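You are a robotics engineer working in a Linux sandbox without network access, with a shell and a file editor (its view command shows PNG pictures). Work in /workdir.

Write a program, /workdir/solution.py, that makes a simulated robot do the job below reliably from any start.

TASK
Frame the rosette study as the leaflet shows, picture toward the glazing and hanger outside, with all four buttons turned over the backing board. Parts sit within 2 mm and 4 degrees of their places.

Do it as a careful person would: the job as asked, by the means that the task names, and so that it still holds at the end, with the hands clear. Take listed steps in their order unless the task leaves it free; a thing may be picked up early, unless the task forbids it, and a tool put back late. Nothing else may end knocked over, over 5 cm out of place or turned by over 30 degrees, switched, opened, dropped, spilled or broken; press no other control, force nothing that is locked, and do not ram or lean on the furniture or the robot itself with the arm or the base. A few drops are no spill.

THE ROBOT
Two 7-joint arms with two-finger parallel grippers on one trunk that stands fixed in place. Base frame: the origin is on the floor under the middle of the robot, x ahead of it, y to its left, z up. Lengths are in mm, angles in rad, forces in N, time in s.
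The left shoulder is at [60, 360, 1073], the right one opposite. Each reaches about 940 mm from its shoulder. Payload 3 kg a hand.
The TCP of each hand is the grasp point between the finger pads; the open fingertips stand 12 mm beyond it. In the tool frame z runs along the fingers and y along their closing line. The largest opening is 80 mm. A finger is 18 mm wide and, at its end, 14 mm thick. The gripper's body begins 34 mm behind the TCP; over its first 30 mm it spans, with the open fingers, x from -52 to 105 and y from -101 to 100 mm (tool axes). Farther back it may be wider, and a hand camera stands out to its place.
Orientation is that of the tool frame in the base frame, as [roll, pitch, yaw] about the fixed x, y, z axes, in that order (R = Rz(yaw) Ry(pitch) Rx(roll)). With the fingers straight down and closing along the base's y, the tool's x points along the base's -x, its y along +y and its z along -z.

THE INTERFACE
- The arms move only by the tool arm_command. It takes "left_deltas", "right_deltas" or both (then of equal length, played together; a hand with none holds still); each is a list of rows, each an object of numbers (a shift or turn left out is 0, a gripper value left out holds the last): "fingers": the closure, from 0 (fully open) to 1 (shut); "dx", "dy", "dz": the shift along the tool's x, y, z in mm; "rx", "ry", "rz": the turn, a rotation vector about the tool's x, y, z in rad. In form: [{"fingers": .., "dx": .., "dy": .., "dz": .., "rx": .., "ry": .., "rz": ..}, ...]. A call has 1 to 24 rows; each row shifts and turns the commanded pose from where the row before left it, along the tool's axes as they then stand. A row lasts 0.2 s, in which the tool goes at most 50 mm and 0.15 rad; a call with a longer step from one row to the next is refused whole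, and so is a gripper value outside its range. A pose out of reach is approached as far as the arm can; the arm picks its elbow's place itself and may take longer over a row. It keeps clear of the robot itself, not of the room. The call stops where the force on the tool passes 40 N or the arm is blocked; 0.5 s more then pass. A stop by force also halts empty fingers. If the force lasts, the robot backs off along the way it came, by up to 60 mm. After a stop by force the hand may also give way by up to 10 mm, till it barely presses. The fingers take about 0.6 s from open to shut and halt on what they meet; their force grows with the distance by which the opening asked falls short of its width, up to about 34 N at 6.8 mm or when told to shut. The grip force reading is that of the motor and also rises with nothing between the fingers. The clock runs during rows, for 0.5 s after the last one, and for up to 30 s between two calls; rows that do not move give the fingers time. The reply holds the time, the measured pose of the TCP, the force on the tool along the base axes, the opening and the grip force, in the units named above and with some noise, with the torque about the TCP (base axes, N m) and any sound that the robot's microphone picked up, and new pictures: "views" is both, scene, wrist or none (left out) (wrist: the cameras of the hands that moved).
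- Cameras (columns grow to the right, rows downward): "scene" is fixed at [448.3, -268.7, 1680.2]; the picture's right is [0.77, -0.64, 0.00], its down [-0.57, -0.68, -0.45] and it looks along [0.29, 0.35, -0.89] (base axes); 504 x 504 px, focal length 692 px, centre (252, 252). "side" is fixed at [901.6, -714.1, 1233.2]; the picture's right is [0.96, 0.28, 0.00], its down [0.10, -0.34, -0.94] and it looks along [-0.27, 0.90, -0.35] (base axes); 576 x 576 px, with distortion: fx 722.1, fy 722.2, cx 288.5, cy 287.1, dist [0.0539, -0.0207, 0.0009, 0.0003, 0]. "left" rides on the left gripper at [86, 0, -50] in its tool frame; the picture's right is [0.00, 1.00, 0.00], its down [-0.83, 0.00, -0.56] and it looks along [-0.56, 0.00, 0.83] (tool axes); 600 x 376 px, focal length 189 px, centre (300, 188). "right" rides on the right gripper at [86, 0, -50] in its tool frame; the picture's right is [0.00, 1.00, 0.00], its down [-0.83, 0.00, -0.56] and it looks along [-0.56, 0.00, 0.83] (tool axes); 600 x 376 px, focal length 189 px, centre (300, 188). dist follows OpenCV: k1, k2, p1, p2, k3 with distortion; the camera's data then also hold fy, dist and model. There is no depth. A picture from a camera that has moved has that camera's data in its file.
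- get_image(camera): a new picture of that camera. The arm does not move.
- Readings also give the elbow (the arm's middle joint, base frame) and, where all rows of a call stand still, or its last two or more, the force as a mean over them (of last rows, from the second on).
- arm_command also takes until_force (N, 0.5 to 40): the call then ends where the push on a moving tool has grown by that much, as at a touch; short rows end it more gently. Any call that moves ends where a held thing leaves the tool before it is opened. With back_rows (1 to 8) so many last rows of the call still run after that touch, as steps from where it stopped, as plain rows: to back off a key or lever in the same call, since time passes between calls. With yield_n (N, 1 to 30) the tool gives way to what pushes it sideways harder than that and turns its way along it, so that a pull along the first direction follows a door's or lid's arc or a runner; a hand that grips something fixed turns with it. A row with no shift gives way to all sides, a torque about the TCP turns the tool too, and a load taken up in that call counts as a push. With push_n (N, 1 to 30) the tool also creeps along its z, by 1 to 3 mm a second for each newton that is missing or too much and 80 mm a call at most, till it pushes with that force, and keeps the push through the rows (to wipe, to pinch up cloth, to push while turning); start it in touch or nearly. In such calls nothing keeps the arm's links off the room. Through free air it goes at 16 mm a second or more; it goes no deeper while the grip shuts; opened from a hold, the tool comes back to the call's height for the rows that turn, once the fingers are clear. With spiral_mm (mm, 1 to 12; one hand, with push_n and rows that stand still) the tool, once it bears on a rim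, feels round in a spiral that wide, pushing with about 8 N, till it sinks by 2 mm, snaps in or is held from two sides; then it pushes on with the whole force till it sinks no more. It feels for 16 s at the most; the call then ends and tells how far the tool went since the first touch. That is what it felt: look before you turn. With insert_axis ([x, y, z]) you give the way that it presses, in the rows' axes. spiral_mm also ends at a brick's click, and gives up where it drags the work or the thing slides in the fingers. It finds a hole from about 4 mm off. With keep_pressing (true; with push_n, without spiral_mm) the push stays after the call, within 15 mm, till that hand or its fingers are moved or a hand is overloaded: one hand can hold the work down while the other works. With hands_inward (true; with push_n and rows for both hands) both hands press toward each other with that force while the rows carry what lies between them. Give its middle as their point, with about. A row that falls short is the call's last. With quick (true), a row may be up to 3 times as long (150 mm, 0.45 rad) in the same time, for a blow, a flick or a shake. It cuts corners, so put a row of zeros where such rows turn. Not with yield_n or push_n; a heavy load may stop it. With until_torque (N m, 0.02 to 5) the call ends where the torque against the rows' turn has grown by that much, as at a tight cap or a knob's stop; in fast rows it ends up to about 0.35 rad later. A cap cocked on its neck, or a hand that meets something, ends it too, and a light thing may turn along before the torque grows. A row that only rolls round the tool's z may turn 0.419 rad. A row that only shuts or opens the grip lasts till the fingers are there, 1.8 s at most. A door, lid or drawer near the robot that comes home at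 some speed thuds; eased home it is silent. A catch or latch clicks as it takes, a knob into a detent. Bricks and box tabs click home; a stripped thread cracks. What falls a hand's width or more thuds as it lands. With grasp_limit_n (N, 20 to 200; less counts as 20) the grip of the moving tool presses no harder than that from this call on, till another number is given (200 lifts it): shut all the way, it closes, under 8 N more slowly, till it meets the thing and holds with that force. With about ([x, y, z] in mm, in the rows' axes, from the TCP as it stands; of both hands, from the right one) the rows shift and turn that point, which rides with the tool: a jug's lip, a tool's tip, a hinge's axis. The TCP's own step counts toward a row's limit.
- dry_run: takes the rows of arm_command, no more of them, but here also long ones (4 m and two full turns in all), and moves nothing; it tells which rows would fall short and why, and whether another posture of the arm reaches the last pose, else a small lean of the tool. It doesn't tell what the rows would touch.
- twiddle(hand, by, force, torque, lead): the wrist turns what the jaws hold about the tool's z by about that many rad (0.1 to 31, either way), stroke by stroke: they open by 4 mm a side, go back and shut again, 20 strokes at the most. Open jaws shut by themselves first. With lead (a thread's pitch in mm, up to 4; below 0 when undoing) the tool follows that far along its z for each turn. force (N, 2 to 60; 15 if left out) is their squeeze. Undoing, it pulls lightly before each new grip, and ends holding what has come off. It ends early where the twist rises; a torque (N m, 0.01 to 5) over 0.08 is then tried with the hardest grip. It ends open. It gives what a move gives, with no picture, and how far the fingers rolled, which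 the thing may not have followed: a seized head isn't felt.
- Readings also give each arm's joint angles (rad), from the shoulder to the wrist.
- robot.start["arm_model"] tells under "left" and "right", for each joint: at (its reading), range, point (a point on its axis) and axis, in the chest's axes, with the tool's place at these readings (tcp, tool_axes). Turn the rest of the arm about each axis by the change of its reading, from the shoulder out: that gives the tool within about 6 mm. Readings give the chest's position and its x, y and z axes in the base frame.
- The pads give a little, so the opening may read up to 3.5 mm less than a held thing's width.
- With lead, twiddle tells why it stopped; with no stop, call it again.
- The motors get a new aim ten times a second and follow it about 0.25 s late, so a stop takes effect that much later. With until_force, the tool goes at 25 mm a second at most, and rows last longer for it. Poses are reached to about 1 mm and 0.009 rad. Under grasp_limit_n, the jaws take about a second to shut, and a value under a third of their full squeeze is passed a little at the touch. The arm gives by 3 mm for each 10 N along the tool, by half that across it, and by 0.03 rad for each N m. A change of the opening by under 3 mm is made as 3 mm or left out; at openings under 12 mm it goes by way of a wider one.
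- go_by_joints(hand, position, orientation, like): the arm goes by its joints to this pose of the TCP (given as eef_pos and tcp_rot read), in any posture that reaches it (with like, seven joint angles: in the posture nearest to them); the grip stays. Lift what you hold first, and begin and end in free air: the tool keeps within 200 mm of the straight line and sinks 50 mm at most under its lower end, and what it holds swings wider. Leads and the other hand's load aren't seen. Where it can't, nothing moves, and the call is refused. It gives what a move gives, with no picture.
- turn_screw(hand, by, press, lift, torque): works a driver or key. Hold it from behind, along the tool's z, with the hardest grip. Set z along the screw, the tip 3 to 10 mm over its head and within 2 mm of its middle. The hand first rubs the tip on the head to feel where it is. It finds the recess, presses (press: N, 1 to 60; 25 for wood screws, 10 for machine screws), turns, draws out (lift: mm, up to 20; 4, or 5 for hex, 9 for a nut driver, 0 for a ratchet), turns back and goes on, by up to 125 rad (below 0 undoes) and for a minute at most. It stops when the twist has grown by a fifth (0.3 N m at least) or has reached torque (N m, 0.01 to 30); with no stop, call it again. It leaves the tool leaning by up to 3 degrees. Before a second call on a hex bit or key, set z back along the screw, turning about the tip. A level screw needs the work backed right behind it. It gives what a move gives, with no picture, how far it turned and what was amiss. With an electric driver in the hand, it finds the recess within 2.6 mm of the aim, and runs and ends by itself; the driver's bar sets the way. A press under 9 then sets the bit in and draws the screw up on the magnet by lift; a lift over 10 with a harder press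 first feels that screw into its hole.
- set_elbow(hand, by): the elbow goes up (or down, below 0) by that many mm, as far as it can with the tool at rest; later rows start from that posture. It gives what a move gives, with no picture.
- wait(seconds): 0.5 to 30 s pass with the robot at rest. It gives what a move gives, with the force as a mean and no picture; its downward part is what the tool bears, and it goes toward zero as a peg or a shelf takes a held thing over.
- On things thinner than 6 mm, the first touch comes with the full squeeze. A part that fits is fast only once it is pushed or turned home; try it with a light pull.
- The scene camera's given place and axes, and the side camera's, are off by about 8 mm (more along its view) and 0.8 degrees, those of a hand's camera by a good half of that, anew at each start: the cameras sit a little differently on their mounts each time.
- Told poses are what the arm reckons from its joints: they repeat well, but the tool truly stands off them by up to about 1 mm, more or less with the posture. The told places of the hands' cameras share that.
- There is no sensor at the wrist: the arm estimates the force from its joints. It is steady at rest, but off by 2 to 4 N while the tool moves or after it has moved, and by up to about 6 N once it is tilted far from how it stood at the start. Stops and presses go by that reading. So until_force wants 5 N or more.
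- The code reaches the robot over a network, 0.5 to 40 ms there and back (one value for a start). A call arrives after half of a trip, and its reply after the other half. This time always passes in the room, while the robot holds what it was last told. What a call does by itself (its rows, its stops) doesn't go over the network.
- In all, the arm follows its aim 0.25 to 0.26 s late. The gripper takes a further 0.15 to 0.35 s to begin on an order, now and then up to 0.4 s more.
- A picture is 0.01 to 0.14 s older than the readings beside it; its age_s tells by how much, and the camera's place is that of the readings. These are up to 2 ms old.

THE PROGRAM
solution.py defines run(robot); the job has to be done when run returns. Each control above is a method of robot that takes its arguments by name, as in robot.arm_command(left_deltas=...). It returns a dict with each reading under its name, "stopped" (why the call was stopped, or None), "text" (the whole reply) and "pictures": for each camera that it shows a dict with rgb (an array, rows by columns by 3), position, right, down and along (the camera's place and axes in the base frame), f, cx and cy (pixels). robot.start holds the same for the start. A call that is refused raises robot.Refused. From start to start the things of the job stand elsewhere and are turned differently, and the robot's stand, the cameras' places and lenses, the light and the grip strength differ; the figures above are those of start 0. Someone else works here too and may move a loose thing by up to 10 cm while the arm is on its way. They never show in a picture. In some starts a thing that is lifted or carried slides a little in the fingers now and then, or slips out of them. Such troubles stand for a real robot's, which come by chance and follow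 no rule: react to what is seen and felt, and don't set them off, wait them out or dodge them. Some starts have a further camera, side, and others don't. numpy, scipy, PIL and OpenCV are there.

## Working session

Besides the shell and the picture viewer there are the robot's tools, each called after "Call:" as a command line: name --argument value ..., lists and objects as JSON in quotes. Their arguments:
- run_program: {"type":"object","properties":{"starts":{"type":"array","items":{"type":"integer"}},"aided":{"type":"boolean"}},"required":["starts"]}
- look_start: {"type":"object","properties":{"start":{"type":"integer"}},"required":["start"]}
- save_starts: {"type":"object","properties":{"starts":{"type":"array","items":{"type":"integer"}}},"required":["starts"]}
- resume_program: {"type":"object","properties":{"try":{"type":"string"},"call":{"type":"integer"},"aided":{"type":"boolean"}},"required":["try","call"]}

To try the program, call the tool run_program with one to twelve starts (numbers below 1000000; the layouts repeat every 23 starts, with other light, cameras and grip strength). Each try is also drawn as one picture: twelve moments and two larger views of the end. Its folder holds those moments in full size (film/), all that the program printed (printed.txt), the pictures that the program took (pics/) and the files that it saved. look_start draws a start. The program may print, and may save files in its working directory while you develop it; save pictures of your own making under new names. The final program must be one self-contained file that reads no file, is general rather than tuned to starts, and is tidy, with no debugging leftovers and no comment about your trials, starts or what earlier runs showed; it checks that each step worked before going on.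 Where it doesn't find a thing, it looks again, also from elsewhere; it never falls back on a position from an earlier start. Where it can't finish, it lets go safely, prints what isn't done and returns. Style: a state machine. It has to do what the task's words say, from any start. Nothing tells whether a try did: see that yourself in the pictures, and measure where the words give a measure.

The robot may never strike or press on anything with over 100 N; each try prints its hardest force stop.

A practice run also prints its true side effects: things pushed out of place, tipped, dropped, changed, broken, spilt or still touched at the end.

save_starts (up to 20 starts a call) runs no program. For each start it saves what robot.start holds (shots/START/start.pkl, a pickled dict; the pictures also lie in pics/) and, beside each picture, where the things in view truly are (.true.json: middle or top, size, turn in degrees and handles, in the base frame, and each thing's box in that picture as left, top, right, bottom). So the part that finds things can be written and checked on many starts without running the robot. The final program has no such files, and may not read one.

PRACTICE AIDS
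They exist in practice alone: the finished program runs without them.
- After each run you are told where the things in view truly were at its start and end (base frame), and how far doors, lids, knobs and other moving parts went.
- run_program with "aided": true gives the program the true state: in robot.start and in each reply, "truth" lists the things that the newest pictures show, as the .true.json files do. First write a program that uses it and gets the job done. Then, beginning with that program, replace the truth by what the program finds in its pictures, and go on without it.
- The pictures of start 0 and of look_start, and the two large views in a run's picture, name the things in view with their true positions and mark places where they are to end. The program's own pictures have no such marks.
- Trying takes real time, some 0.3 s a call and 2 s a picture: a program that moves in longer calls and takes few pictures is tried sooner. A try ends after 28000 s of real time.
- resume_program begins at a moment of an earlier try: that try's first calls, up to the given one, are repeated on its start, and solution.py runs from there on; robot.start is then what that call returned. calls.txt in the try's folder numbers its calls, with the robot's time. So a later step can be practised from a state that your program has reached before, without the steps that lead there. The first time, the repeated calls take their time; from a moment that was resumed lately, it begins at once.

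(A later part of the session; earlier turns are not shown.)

```bash
cd /workdir && ls && wc -l src/*.py && cat build.sh && cat devsol.py && cat dev.py && cat drop.py
```

```text
__pycache__
b1.py
b10.py
b2.py
b3.py
b4.py
b5.py
b6.py
b7.py
b8.py
b9.py
build.sh
dbg.py
dev.py
devsol.py
drop.py
drops
ed.py
ex.py
f1.py
f2.py
g1.py
m2.py
m3.py
m4.py
m5.py
meas.py
mkset.py
mont.py
o.sh
pics
prog.py
r1.py
runs
s1.py
s2.py
shots
sm.py
solution.py
src
src_v1
src_v2
start0
t.py
t1.py
t2.py
t3.py
t4.py
truth.py
v
  160 src/a_geometry.py
  269 src/b_things.py
  391 src/c_vision.py
  207 src/d_arm.py
   80 src/e_scene.py
  275 src/f_plans.py
  395 src/g_job.py
 1777 total
#!/bin/bash
cd /workdir; cat src/*.py > prog.py; python3 -m py_compile prog.py
import sys; sys.path.insert(0,'/workdir')
from dev import run
"""Development wrapper: runs prog.py and logs what it does (and the truth, when aided) to out.txt, log.pkl, d*.jpg."""
import sys,pickle,time,traceback,os
import numpy as np, cv2
import prog as P, dbg
np.set_printoptions(precision=1,suppress=True,linewidth=190)
Q=[]; T={}; FRESH=set(); LOG=[]; S=dict(n=0,t=0,job=None)
def out(*a): print(f"[{S['n']:3} {S['t']:5.0f}]",*a,file=S['f'])
class Spy:
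    def __init__(s,r): s._r=r; s.start=r.start; s.Refused=r.Refused; s.note(r.start)
    def note(s,r):
        if r.get('pictures'):
            FRESH.clear()
            for t in r.get('truth',[]): T[t['name']]=t; FRESH.add(t['name'])
        S['t']=r.get('time',S['t'])
        if 'left_joint angles' in r: Q.append((S['n'],r['right_joint angles'],r['left_joint angles'],r['right_eef_pos'],r['left_eef_pos'],r['right_tcp_rot'],r['left_tcp_rot']))
    def __getattr__(s,name):
        def call(**k):
            r=getattr(s._r,name)(**k); S['n']+=1; s.note(r)
            ex=[l for l in r['text'].split('\n') if not l.startswith(('time','left_','right_','chest','left j','right j','every row','stops so far')) and 'as much as was asked' not in l and l.strip()]
            if ex and name!='get_image': out('  !',name,' | '.join(ex)[:300])
            return r
        return call
def tr(name):
    t=T.get(name); return '' if name not in FRESH else f"true {t['centre']} yaw {t['yaw']} tilt {t['tilt']} z {t['foot_top_z']}"
def wrapm(cls,name,after=None,before=None):
    f=getattr(cls,name)
    def g(*a,**k):
        if before: before(*a,**k)
        r=f(*a,**k)
        if after: after(r,*a,**k)
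        return r
    setattr(cls,name,g)
def desc(p):
    if isinstance(p,P.SheetPlan): return f"{p.sheet.name} {p.arm.side} u{p.grip[0,3]:.0f} g{np.degrees(np.arcsin(p.grip[1,0])):.0f} h{p.hinge}"
    if isinstance(p,P.RaisePlan): return f"{desc(p.then)} up{p.then.upturned} bite{p.bite}"
    if isinstance(p,P.ButtonPlan): return f"{p.arm.side} B{p.index}"
    if isinstance(p,P.DragPlan): return f"{p.thing.name} {p.arm.side} by {(P.spot(p.goal)-P.spot(p.thing.pose))[:2]} h{P.spot(p.handle)[:2]}"
    return str(type(p).__name__)
def six(p): return np.r_[P.spot(p),P.turn_of(p)]
def pic(v):
    if not hasattr(v,'im'): v.im=dbg.canvas(v,2,1.4)
    return v.im
def save(v): cv2.imwrite(f'd{v.no:03}.jpg',v.im)
def install():
    for st in P.State:
        n=st.name.lower()
        if n!='choose': wrapm(P.Job,n,before=lambda j,n=n: out(n.upper(),desc(j.plan) if n in('pick','button','drag','tip_up') else ''))
    def view(v,j,cam):
        v.no=S['n']; LOG.append(pickle.dumps(dict(no=v.no,cam=cam,rgb=v.raw,told=v.told,pose=v.pose,focal=v.focal,centre=v.centre,blockers=vars(v.blockers),truth={k:T[k] for k in FRESH},things=[t.pose for t in j.scene.things],framed=len(j.frame.sheets),racked=len(j.rack.sheets),turned=list(j.frame.turned))))
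    wrapm(P.View,'__init__',after=lambda r,v,c,p,*a: setattr(v,'raw',p['rgb']))
    wrapm(P.Job,'view',view)
    def sight(r,sc,th,v,hb=P.NOTHING):
        if S.get('watch') and r[0]<.7: return
        tp=dbg.true_poses({k:T[k] for k in FRESH}).get(th.name)
        out(f'  see {th.name[-5:]} {r[0]:.2f} moved {P.apart(r[1],th.pose):.1f}', 'err %s'%dbg.err(r[1],tp,th.symmetry) if tp is not None else P.spot(r[1]))
        dbg.draw_thing(pic(v),v,th,r[1],2,sc.solid(th)+hb); save(v)
    wrapm(P.Scene,'sighting',sight)
    wrapm(P.Scene,'is_gone',lambda r,s,t,v: r and out('NOTE gone',t.name))
    wrapm(P.Frame,'read_buttons',lambda r,f,v: r and out('NOTE buttons read',np.array(f.turned)))
    def surv(r,sc,th,*a):
        tp=dbg.true_poses(T).get(th.name)
        if not r or tp is None or P.length(dbg.err(th.pose,tp,th.symmetry))>8: out('  survey',th.name,r,'' if not r else ('err',dbg.err(th.pose,tp,th.symmetry)) if tp is not None else P.spot(th.pose))
    wrapm(P.Scene,'survey',surv)
    def fs(r,sheet,v,guesses,*a):
        g=min(guesses,key=lambda g:P.apart(g,r[1]))
        out(f'  sheet {r[0]:.2f} at',P.spot(r[1]),tr(sheet.name))
        dbg.draw_sheet(pic(v),v,sheet,r[1]); save(v)
    wrapm(P,'find_sheet',fs)
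    FS={}
    def fit_s(r,sheet,vs,*a):
        if r[0]>FS.get('r',[-1])[0] or FS['vs'][-1] is not vs[-1]: flush(vs); FS.update(r=r,sheet=sheet,vs=list(vs),t=tr(sheet.name))
    def flush(vs=None):
        if FS and (vs is None or FS['vs'][-1] is not vs[-1]):
            (sc,p),sh=FS['r'],FS['sheet']; out(f'NOTE fallen {sc:.2f}',P.spot(p),f'yaw {P.heading(p[:,0]):.0f} tilt {np.degrees(np.arccos(abs(p[2,2]))):.0f}',FS['t'])
            for v in FS['vs']: v.im=dbg.canvas(v,2,1.4); dbg.draw_sheet(v.im,v,sh,p); save(v)
            FS.clear()
    wrapm(P,'fit_sheet',fit_s); wrapm(P,'best_of',lambda r,*a: flush())
    wrapm(P.Arm,'unwind',before=lambda a: out('NOTE unwind',a.side,a.reply[a.side+'_joint angles']))
    wrapm(P,'camera_mounting',lambda r,f,vs,ps,o: out('  mounting',six(r[0]),[round(P.agreement(f,v,r[1],o),2).item() for v in vs],P.spot(r[1]),tr(f.name)))
    wrapm(P.Job,'leaning_offset',lambda r,j: out('  leaning',r))
    wrapm(P.Arm,'touch',lambda r,a,g,**k: out(f'  touch short {r:.1f}',a.reply['stopped'] is not None,a.reply[a.side+'_contact_force']))
    wrapm(P.Arm,'trim',lambda r,a: P.apart(a.aim,a.pose)>1.2 and out('  trim left',six(P.inverse(a.aim)@a.pose)))
    wrapm(P.Job,'let_go',lambda r,j,a,t: out('  turned',np.array(j.frame.turned),[T.get(n+' turn button',{}).get('now') for n in('right','back','left','front')]))
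    P.print=lambda *a: (out('PRINT',*a),print(*a))
def run(robot,hook=None):
    S['f']=open('out.txt','w',buffering=1); install(); t0=time.time()
    if hook: hook(P,sys.modules[__name__])
    try: P.run(Spy(robot))
    except Exception: out(traceback.format_exc()); print('CRASH')
    out(f'real {time.time()-t0:.0f}s cpu {time.process_time():.0f}s')
    pickle.dump(LOG,open('log.pkl','wb')); pickle.dump(Q,open('joints.pkl','wb'))
"""practice only: lets a sheet go at a random moment of the carry, takes views, saves the job's state for resume."""
import sys,pickle,zlib,glob
import numpy as np
import dev as D, prog as P
def state(j,start):
    h=j.planner.held; p=h or j.plan
    return dict(start={k:v for k,v in start.items() if k!='pictures'},poses=[t.pose for t in j.scene.things],nf=len(j.frame.sheets),nr=len(j.rack.sheets),turned=j.frame.turned,ev=j.scene.table.evidence,
      mount=[a.mounting for a in j.arms],aim=[a.aim for a in j.arms],hinge=j.frame.way_round,plan=(j.arms.index(p.arm),P.SHEETS.index(p.sheet),p.grip,p.hinge),homes={j.scene.things.index(t):q for t,q in j.homes.items()},n=D.S['n'],eef=[a.pose for a in j.arms])
def restore(j,s):
    for t,p in zip(j.scene.things,s['poses']): t.pose=p
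    j.frame.sheets=list(P.SHEETS[:s['nf']]); j.rack.sheets=list(P.SHEETS[4-s['nr']:]); j.frame.turned=s['turned']; j.scene.table.evidence=s['ev']
    for a,m,aim in zip(j.arms,s['mount'],s['aim']): a.mounting=m; a.aim=a.pose
    a,k,g,h=s['plan']; j.plan=j.planner.held=P.SheetPlan(j.arms[a],P.SHEETS[k],g,h); j.frame.way_round=s['hinge']; j.planner.working=j.arms[a]
    j.homes={j.scene.things[i]:q for i,q in s['homes'].items()}
def find(robot):
    for f in glob.glob('/workdir/runs/*/state.pkl'):
        s=pickle.load(open(f,'rb'))
        if all(P.length(P.spot(e)-robot.start[h+'_eef_pos'])<2 for e,h in zip(s['eef'],('right','left'))): return s
def dropper(robot,stop=True,ks=(0,0,1,1,2,3),span=(0,1.15)):
    rng=np.random.default_rng(zlib.crc32(robot.start['pictures']['scene']['rgb'].tobytes()))
    k=rng.choice(ks); share=rng.uniform(*span); done=[]
    def hook(P,D):
        carry=P.Job.carry
        def c(j):
            if j.plan.sheet is not P.SHEETS[k] or done: return carry(j)
            arm=j.plan.arm; play=arm.play; done.append(1)
            def p(rows,**o):
                del arm.play
                i=min(int(share*len(rows)),len(rows)-1); rows=[dict(r) for r in (rows+[{},{}])[:i+3]]; rows[i]['fingers']=.85
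                D.out('NOTE drop',k,'row',i,round(share,2)); play(rows); arm.set_opening(0); arm.aim=arm.pose
                pickle.dump(state(j,robot.start),open('state.pkl','wb'))
                raise P.Trouble('the held thing left the tool')
            arm.play=p
            if not stop: return carry(j)
            try: carry(j)
            except P.Trouble: pass
            place=P.spot(arm.pose@P.inverse(j.plan.grip))*[1,1,0]+[0,0,800]; arm.load=P.NOTHING; j.planner.held=None
            arm.set_opening(80)
            for tw,aside in((70,40),(-70,-40)): j.overlook(arm,place,tw*arm.outward,aside)
            t=D.T[j.plan.sheet.name]; D.out('NOTE lies',t,'rack',P.apply(P.inverse(j.rack.pose),t['centre']),'frame',P.apply(P.inverse(j.frame.pose),t['centre']))
            return P.State.FINISH
        P.Job.carry=c
        if stop: P.Job.finish=lambda j: None
    return hook
def resume(robot,until='press',troubles=4):
    s=find(robot)
    for k,v in s['start'].items(): robot.start.setdefault(k,v)
    def hook(P,D):
        survey=P.Job.survey; first=[1]; P.MOST_TROUBLES=troubles
        def sv(j):
            if not first: return survey(j)
            first.pop(); restore(j,s); return P.State.RECOVER
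        P.Job.survey=sv
        if until:
            f=getattr(P.Job,until); setattr(P.Job,until,lambda j:(f(j),P.State.FINISH)[1]); P.Job.finish=lambda j: None
    D.run(robot,hook)
```

```bash
cd /workdir && cat src/a_geometry.py src/b_things.py
```

```text
"""Frame the rosette study: pane, mount, study and backing board, then the four buttons.

A hand takes each sheet from the rack by its top edge and stands it in the frame's rebate.  The fingers
open, the hand's camera checks how the sheet leans there, and it is lowered on one finger like a lid.
Each button is pinched by its fin, pressed down and twisted over the board.  A rack or frame that is
out of reach or hemmed in is first drawn aside, and the rack is put back at the end.

Lengths are in mm, angles in degrees, and poses are 4 x 4 matrices in the base frame.
"""
import itertools
from collections import Counter
from contextlib import contextmanager, suppress
from dataclasses import dataclass, field, replace
from enum import Enum, auto

import cv2
import numpy as np
from scipy.optimize import least_squares
from scipy.spatial.transform import Rotation


# ---------------------------------------------------------------------------------------- geometry

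def shift(x=0.0, y=0.0, z=0.0):
    pose = np.eye(4)
    pose[:3, 3] = x, y, z
    return pose


def turn(x=0.0, y=0.0, z=0.0):
    """The turn by a rotation vector."""
    pose = np.eye(4)
    pose[:3, :3] = cv2.Rodrigues(np.radians([float(x), float(y), float(z)]))[0]
    return pose


def nudge(six):
    return shift(*six[:3]) @ turn(*six[3:6])


def inverse(pose):
    return np.linalg.inv(pose)


def apply(pose, points):
    return np.asarray(points, float) @ pose[:3, :3].T + pose[:3, 3]


def spot(pose):
    return pose[:3, 3]


def turn_of(pose):
    return np.degrees(Rotation.from_matrix(pose[:3, :3]).as_rotvec())


def heading(vector):
    return np.degrees(np.arctan2(vector[1], vector[0]))


def wrap(angle, period=360):
    return (angle + period / 2) % period - period / 2


def length(vectors):
    return np.linalg.norm(vectors, axis=-1)


def unit(vectors):
    return vectors / np.maximum(length(vectors), 1e-9)[..., None]


def apart(a, b, lever=100.0):
    """How far two poses differ, with their turn counted at the end of a lever."""
    return length(spot(a) - spot(b)) + lever * np.radians(length(turn_of(inverse(a) @ b)))


def grid(xs, ys, zs):
    return np.stack(np.meshgrid(xs, ys, zs, indexing="ij"), -1).reshape(-1, 3).astype(float)


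def rectangle(half_x, half_y, z):
    """The four sides (+x, +y, -x, -y) of a level rectangle, counter-clockwise."""
    corners = np.array([[half_x, -half_y, z], [half_x, half_y, z], [-half_x, half_y, z], [-half_x, -half_y, z]])
    return np.stack([corners, np.roll(corners, -1, 0)], 1).astype(float)


class Boxes:
    """A solid made of oriented boxes."""

    def __init__(self, centres, axes, halves):
        self.centres, self.axes, self.halves = centres, axes, halves

    @classmethod
    def of(cls, *spans):
        """Each span is (x from, x to, y from, y to, z from, z to)."""
        spans = np.array(spans, float).reshape(-1, 3, 2)
        return cls(spans.mean(2), np.tile(np.eye(3), (len(spans), 1, 1)), np.ptp(spans, axis=2) / 2)

    @classmethod
    def beam(cls, start, end, radius):
        z = unit(end - start)
        x = unit(np.cross(z, np.eye(3)[np.argmin(abs(z))]))
        halves = [[radius, radius, length(end - start) / 2 + radius / 2]]
        return cls((start + end)[None] / 2, np.stack([x, np.cross(z, x), z], 1)[None], np.array(halves))

    def __add__(self, other):
        return Boxes(np.vstack([self.centres, other.centres]), np.vstack([self.axes, other.axes]),
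                     np.vstack([self.halves, other.halves]))

    def at(self, pose):
        return Boxes(apply(pose, self.centres), pose[:3, :3] @ self.axes, self.halves)

    def grown(self, margin):
        return Boxes(self.centres, self.axes, self.halves + margin)

    def corners(self):
        local = grid((-1, 1), (-1, 1), (-1, 1))[None] * self.halves[:, None]
        return (self.centres[:, None] + local @ self.axes.transpose(0, 2, 1)).reshape(-1, 3)

    def gap(self, other, enough=100.0):
        """A lower bound of the distance to another solid (separating axes); negative where they overlap."""
        offsets = other.centres[None] - self.centres[:, None]
        i, j = np.nonzero(length(offsets) - length(self.halves)[:, None] - length(other.halves) < enough)
        if not len(i):
            return enough
        mine, theirs = self.axes[i].transpose(0, 2, 1), other.axes[j].transpose(0, 2, 1)
        crossed = unit(np.cross(mine[:, :, None], theirs[:, None]).reshape(-1, 9, 3) + 1e-6)
        lines = np.concatenate([mine, theirs, crossed], 1)
        gaps = (abs(lines @ offsets[i, j, :, None]) - abs(lines @ self.axes[i]) @ self.halves[i, :, None]
                - abs(lines @ other.axes[j]) @ other.halves[j, :, None])
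        return min(enough, gaps.max(1).min())

    def hides(self, eye, points):
        """Which points lie behind this solid as seen from the eye."""
        start = (eye - self.centres)[:, None] @ self.axes
        ray = (points - eye) @ self.axes + 1e-9
        halves = self.halves[:, None] - 0.2
        a, b = (-halves - start) / ray, (halves - start) / ray
        enter, leave = np.minimum(a, b).max(2), np.maximum(a, b).min(2)
        return ((enter < leave) & (enter > 0) & (enter < 1)).any(0)

    def outline(self, eye):
        """The longer edges that show from the eye: silhouettes, and creases between broad faces."""
        lines = []
        for centre, axes, half in zip(self.centres, self.axes, self.halves):
            seen_from = (eye - centre) @ axes
            for k in np.nonzero(half > 6)[0]:
                others = [(k + 1) % 3, (k + 2) % 3]
                for signs in itertools.product((-1, 1), repeat=2):
                    faces = np.sum(signs * seen_from[others] > half[others])
                    if faces == 1 or (faces == 2 and half[others].min() > 5):
                        middle = centre + axes[:, others] @ (signs * half[others])
                        lines.append([middle - axes[:, k] * half[k], middle + axes[:, k] * half[k]])
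        return np.array(lines).reshape(-1, 2, 3)


NOTHING = Boxes.of()


# ------------------------------------------------------------------------------------------ things

TABLE_Z = 760.0
TABLE = Boxes.of((0, 2000, -1500, 1500, 0, TABLE_Z))


@dataclass(frozen=True)
class Sheet:
    """Axes of a sheet: x along its long side, y up as it stands in the rack, z out of its front.

    Its marked face, with the picture or the hanger, is 1 for the front and -1 for the rear.
    """
    name: str
    thickness: float
    colour: str
    slot: float
    lean: float
    border: float = 0.0
    marked_face: int = 0

    def solid(self):
        x, y, z, b = SHEET_X, SHEET_Y, self.thickness / 2, self.border
        if not b:
            return Boxes.of((-x, x, -y, y, -z, z))
        return Boxes.of((-x, x, y - b, y, -z, z), (-x, x, -y, b - y, -z, z),
                        (x - b, x, -y, y, -z, z), (-x, b - x, -y, y, -z, z))

    def edges(self, eye):
        """The edges of the face toward the eye, and those of the other face that show."""
        outward = np.array([eye[0], eye[1], -eye[0], -eye[1]])
        lines = []
        for inset in {0, self.border}:
            sides = rectangle(SHEET_X - inset, SHEET_Y - inset, np.sign(eye[2]) * self.thickness / 2)
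            lines += [sides, sides[(outward + inset > [SHEET_X, SHEET_Y] * 2) != bool(inset)] * [1, 1, -1]]
        return np.vstack(lines)

    def racked(self):
        """Its pose in the rack's axes."""
        return shift(0, self.slot, RACK_FLOOR) @ turn(x=90 - self.lean) @ shift(y=SHEET_Y)

    def oriented(self, view, pose, last):
        """Of the four poses with the same outline, one that shows the marks rightly and has turned least."""
        def likelihood(twin):
            patch = apply(twin, grid(range(-24, 25, 4), range(22, 39, 2), [0]))
            _, green, blue = sample(view.rgb, view.project(patch)).T + 4
            faces_eye = self.marked_face * apply(inverse(twin), spot(view.pose))[2] > 0
            return faces_eye * np.sign(np.log(green / blue).std() - 0.07) + 0.4 * twin[:, 0] @ last[:, 0]

        return max((pose @ turn(x=over) @ turn(z=around) for over in (0, 180) for around in (0, 180)), key=likelihood)

    def margin_spots(self):
        """Points along the plain margin of both faces."""
        faces = (-self.thickness / 2, self.thickness / 2)
        return np.vstack([grid(range(-66, 67, 12), (-46, 46), faces), grid((-68, 68), range(-36, 37, 12), faces)])


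SHEET_X, SHEET_Y = 75.0, 53.0
PANE = Sheet("glazing pane", 2.0, "clear", slot=-62, lean=2.7)
MOUNT = Sheet("window mount", 2.5, "blue", slot=-26, lean=4.6, border=17)
STUDY = Sheet("rosette study", 1.8, "pale", slot=10, lean=2.8, marked_face=1)
BACKING = Sheet("backing board", 3.0, "brown", slot=46, lean=2.7, marked_face=-1)
SHEETS = (PANE, MOUNT, STUDY, BACKING)

RACK_FLOOR, RACK_BLOCK_X, RACK_BLOCK_TOP = 8.0, 40.0, 33.0
RACK_BLOCKS = grid((-RACK_BLOCK_X, RACK_BLOCK_X), (-73, -44, -8, 28, 62), [RACK_BLOCK_TOP])
FRAME_X, FRAME_Y, FRAME_HEIGHT = 102.0, 80.0, 18.0
REBATE_X, REBATE_Y, REBATE_DEPTH, LEDGE = 76.0, 54.0, 10.7, 6.0
BUTTONS = [turn(z=90 * k) @ shift(x=(88, 66)[k % 2]) @ turn(z=90) for k in range(4)]
BUTTON_SPOTS = grid((7, 12, 17), (-1.5, 1.5), [2.5])
FIN = Boxes.of((6.5, 20, -1.5, 1.5, 0, 10.5))
FIN_RADIUS, BUTTON_TURN = 13.0, 90.0


class Thing:
    """Something that stands on the table.  Its pose is None until it has been seen."""
    name = ""
    height = TABLE_Z
    symmetry = 360
    pose = None

    def solid(self):
        raise NotImplementedError

    def likely_poses(self, view, around, radius):
        raise NotImplementedError

    def patches(self):
        """Pairs of a colour and the points that have it."""
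        raise NotImplementedError

    def edges(self, eye):
        """The edges to fit, and for each whether it is known to be darker on its left."""
        lines = self.solid().outline(eye)
        return lines, np.zeros(len(lines), bool)

    def placed(self):
        return NOTHING if self.pose is None else self.solid().at(self.pose)

    def levelled(self, pose):
        return shift(*spot(pose)[:2], self.height) @ turn(z=heading(pose[:, 0]))

    def unflipped(self, pose, like=None):
        """Of the poses that look the same, the one nearest to another (its present one, if none is given)."""
        like = next(known for known in (like, self.pose, pose) if known is not None)
        return min((pose @ turn(z=yaw) for yaw in range(0, 360, self.symmetry)), key=lambda twin: apart(twin, like))

    @contextmanager
    def supposed_at(self, pose):
        actual, self.pose = self.pose, pose
        try:
            yield
        finally:
            self.pose = actual


class Frame(Thing):
    """The frame, face down; its origin is the middle of its back."""
    name = "picture frame"
    height = TABLE_Z + FRAME_HEIGHT
    symmetry = 180
    half_size, handle_width = (FRAME_X, FRAME_Y), 3.0

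    def __init__(self):
        self.sheets, self.way_round = [], None
        self.turned = [0.0] * 4

    @contextmanager
    def supposed_with(self, sheet):
        self.sheets.append(sheet)
        try:
            yield
        finally:
            self.sheets.pop()

    def depth(self):
        """What is left of the rebate's depth."""
        return REBATE_DEPTH - sum(sheet.thickness for sheet in self.sheets)

    def solid(self):
        spans = []
        for x, y, top in ((REBATE_X + 0.8, REBATE_Y + 0.8, 0), (REBATE_X - LEDGE, REBATE_Y - LEDGE, -REBATE_DEPTH)):
            for side in (-1, 1):
                spans.append((side * x, side * FRAME_X, -FRAME_Y, FRAME_Y, -FRAME_HEIGHT, top))
                spans.append((-FRAME_X, FRAME_X, side * y, side * FRAME_Y, -FRAME_HEIGHT, top))
        return sum((FIN.at(pose) for pose in self.button_poses()), Boxes.of(*spans))

    def likely_poses(self, view, around, radius):
        return poses_by_colour(self, view, around, radius, cell=3.0)

    def edges(self, eye):
        outward = np.array([eye[0], eye[1], -eye[0], -eye[1]])
        slope = (outward - [REBATE_X, REBATE_Y] * 2) / eye[2]
        flanks = outward > [FRAME_X, FRAME_Y] * 2
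        rims = rectangle(FRAME_X - 0.2, FRAME_Y - 0.2, 0)
        walls = rectangle(REBATE_X + 0.1, REBATE_Y + 0.1, -0.8)
        shaded = np.vstack([walls[slope * self.depth() < -1.0], rims[flanks, ::-1],
                            rectangle(FRAME_X - 0.2, FRAME_Y - 0.2, -FRAME_HEIGHT)[flanks]])
        plain = [rims[~flanks], walls[slope * self.depth() > 1.0]] + [self.button_edges(eye)] * 3
        if MOUNT not in self.sheets:
            plain.append(rectangle(REBATE_X - LEDGE + 0.5, REBATE_Y - LEDGE + 0.5, -FRAME_HEIGHT)[slope < -0.1])
        lines = np.vstack([shaded] + plain)
        return lines, np.arange(len(lines)) < len(shaded)

    def button_edges(self, eye):
        lines = []
        for pose, side in itertools.product(self.button_poses(), (-1, 1)):
            z = 1.5 if side * apply(inverse(pose), eye)[1] > 4.5 else 2.6
            lines.append(apply(pose, [[-3, side * 4.7, z], [19, side * 3.85, z]]))
        return np.array(lines)

    def patches(self):
        rim = np.vstack([grid((-90, -70, -50, -35, 35, 50, 70, 90), (-68, 68), [0]),
                         grid((-90, 90), (-50, -35, 35, 50), [0])])
        return [("dark", rim), ("brass", np.vstack([apply(pose, BUTTON_SPOTS) for pose in self.button_poses()]))]

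    def shows_top_sheet(self, view):
        """Whether the rebate has the colour of the sheet that went in last."""
        points = apply(self.pose, grid(range(-60, 61, 12), (-44, 44), [-self.depth()]))
        right = view.has_colour(points[view.shows(points, self.placed())], self.sheets[-1].colour)
        return right.sum() > 0.7 * len(right)

    def button_poses(self):
        return [button @ turn(z=angle) for button, angle in zip(BUTTONS, self.turned)]

    def read_buttons(self, view):
        """Correct the angles of buttons that plainly point elsewhere; tells whether there are any."""
        before, angles = list(self.turned), np.arange(-40, 140, 2)
        for index, button in enumerate(BUTTONS):
            arc = np.array([spot(self.pose @ button @ turn(z=angle) @ shift(17, 0, 2.5)) for angle in angles])
            tips = arc + [0, 0, 6]
            brass = view.has_colour(arc, "brass") & view.has_colour(tips, "brass")
            if view.shows(arc).all() and brass.any() and abs(np.median(angles[brass]) - before[index]) > 12:
                self.turned[index] = np.median(angles[brass])
        return self.turned != before

    def open_buttons(self):
        return [index for index, angle in enumerate(self.turned) if abs(angle - BUTTON_TURN) > 2]

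    def pinch(self, index, side, angle):
        """The tool's pose when it holds a button's fin at that angle; side is 0 or 180."""
        return BUTTONS[index] @ turn(z=angle) @ shift(FIN_RADIUS, 0, 16.5) @ turn(z=side) @ DOWN

    def handles(self):
        return [self.pinch(index, side, angle) for index, angle in enumerate(self.turned) for side in (0, 180)]


class Rack(Thing):
    """The rack; its y points to its back plate."""
    name = "framing rack"
    half_size, handle_width = (65, 82), 16.0

    def __init__(self):
        self.sheets = list(SHEETS)

    def body(self):
        cuts = [-82] + [sheet.slot + side * (sheet.thickness / 2 + 0.8) for sheet in SHEETS for side in (-1, 1)] + [76]
        blocks = [(x - 8, x + 8, near, far, RACK_FLOOR, RACK_BLOCK_TOP)
                  for x in (-RACK_BLOCK_X, RACK_BLOCK_X) for near, far in zip(cuts[::2], cuts[1::2])]
        return Boxes.of((-65, 65, -82, 82, 0, RACK_FLOOR), (-65, 65, 76, 82, 0, 75), *blocks)

    def solid(self):
        return sum((sheet.solid().at(sheet.racked()) for sheet in self.sheets), self.body())

    def likely_poses(self, view, around, radius):
        return poses_by_edges(self, view, around, radius, cell=4.0)

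    def landmarks(self):
        """Level edges along its x or y."""
        tops = [apply(sheet.racked(), [[-SHEET_X, SHEET_Y, 0], [SHEET_X, SHEET_Y, 0]]).round()
                for sheet in self.sheets]
        rows = [[[x + side, -82, RACK_BLOCK_TOP], [x + side, 0, RACK_BLOCK_TOP]]
                for x in (-RACK_BLOCK_X, RACK_BLOCK_X) for side in (-8, 8)]
        return np.array(tops * 2 + rows + [[[-65, 79, 75], [65, 79, 75]]] + list(rectangle(65, 82, 6)[[0, 2, 3]]))

    def patches(self):
        return [("brown", RACK_BLOCKS)] + [(sheet.colour, apply(sheet.racked(), sheet.margin_spots()))
                                           for sheet in self.sheets if sheet is not PANE]

    def handles(self):
        return [shift(*block) @ turn(z=90) @ DOWN @ turn(y=tilt) @ shift(z=1)
                for block in RACK_BLOCKS[RACK_BLOCKS[:, 1] < 0] for tilt in (0, -15, -30)]


class Fallen(Thing):
    """A sheet that is neither in the rack, the fingers nor the frame; its pose is None while there is none."""
    sheet = None

    def solid(self):
        return self.sheet.solid()


class Leaflet(Thing):
    """The leaflet on its easel; its origin is the middle of its foot, and it leans along y."""
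    name = "leaflet"
    BOARD = shift(z=1) @ turn(x=60)

    def solid(self):
        return Boxes.of((-211, 211, 3.5, 305, -2, 0)).at(self.BOARD)

    def likely_poses(self, view, around, radius):
        return poses_by_colour(self, view, around, radius, cell=10.0)

    def patches(self):
        paper = np.vstack([grid(range(-195, 196, 26), (16, 157, 240), [0]), grid((-100, 0), (50, 110), [0])])
        drawings = np.vstack([grid((125, 150, 175), (55, 70, 85), [0]), grid((35, 50, 65), [70], [0])])
        table = grid(range(-195, 196, 26), [-16], [0])
        return [("pale", apply(self.BOARD, paper)), ("brown", apply(self.BOARD, drawings)), ("brown", table)]
```

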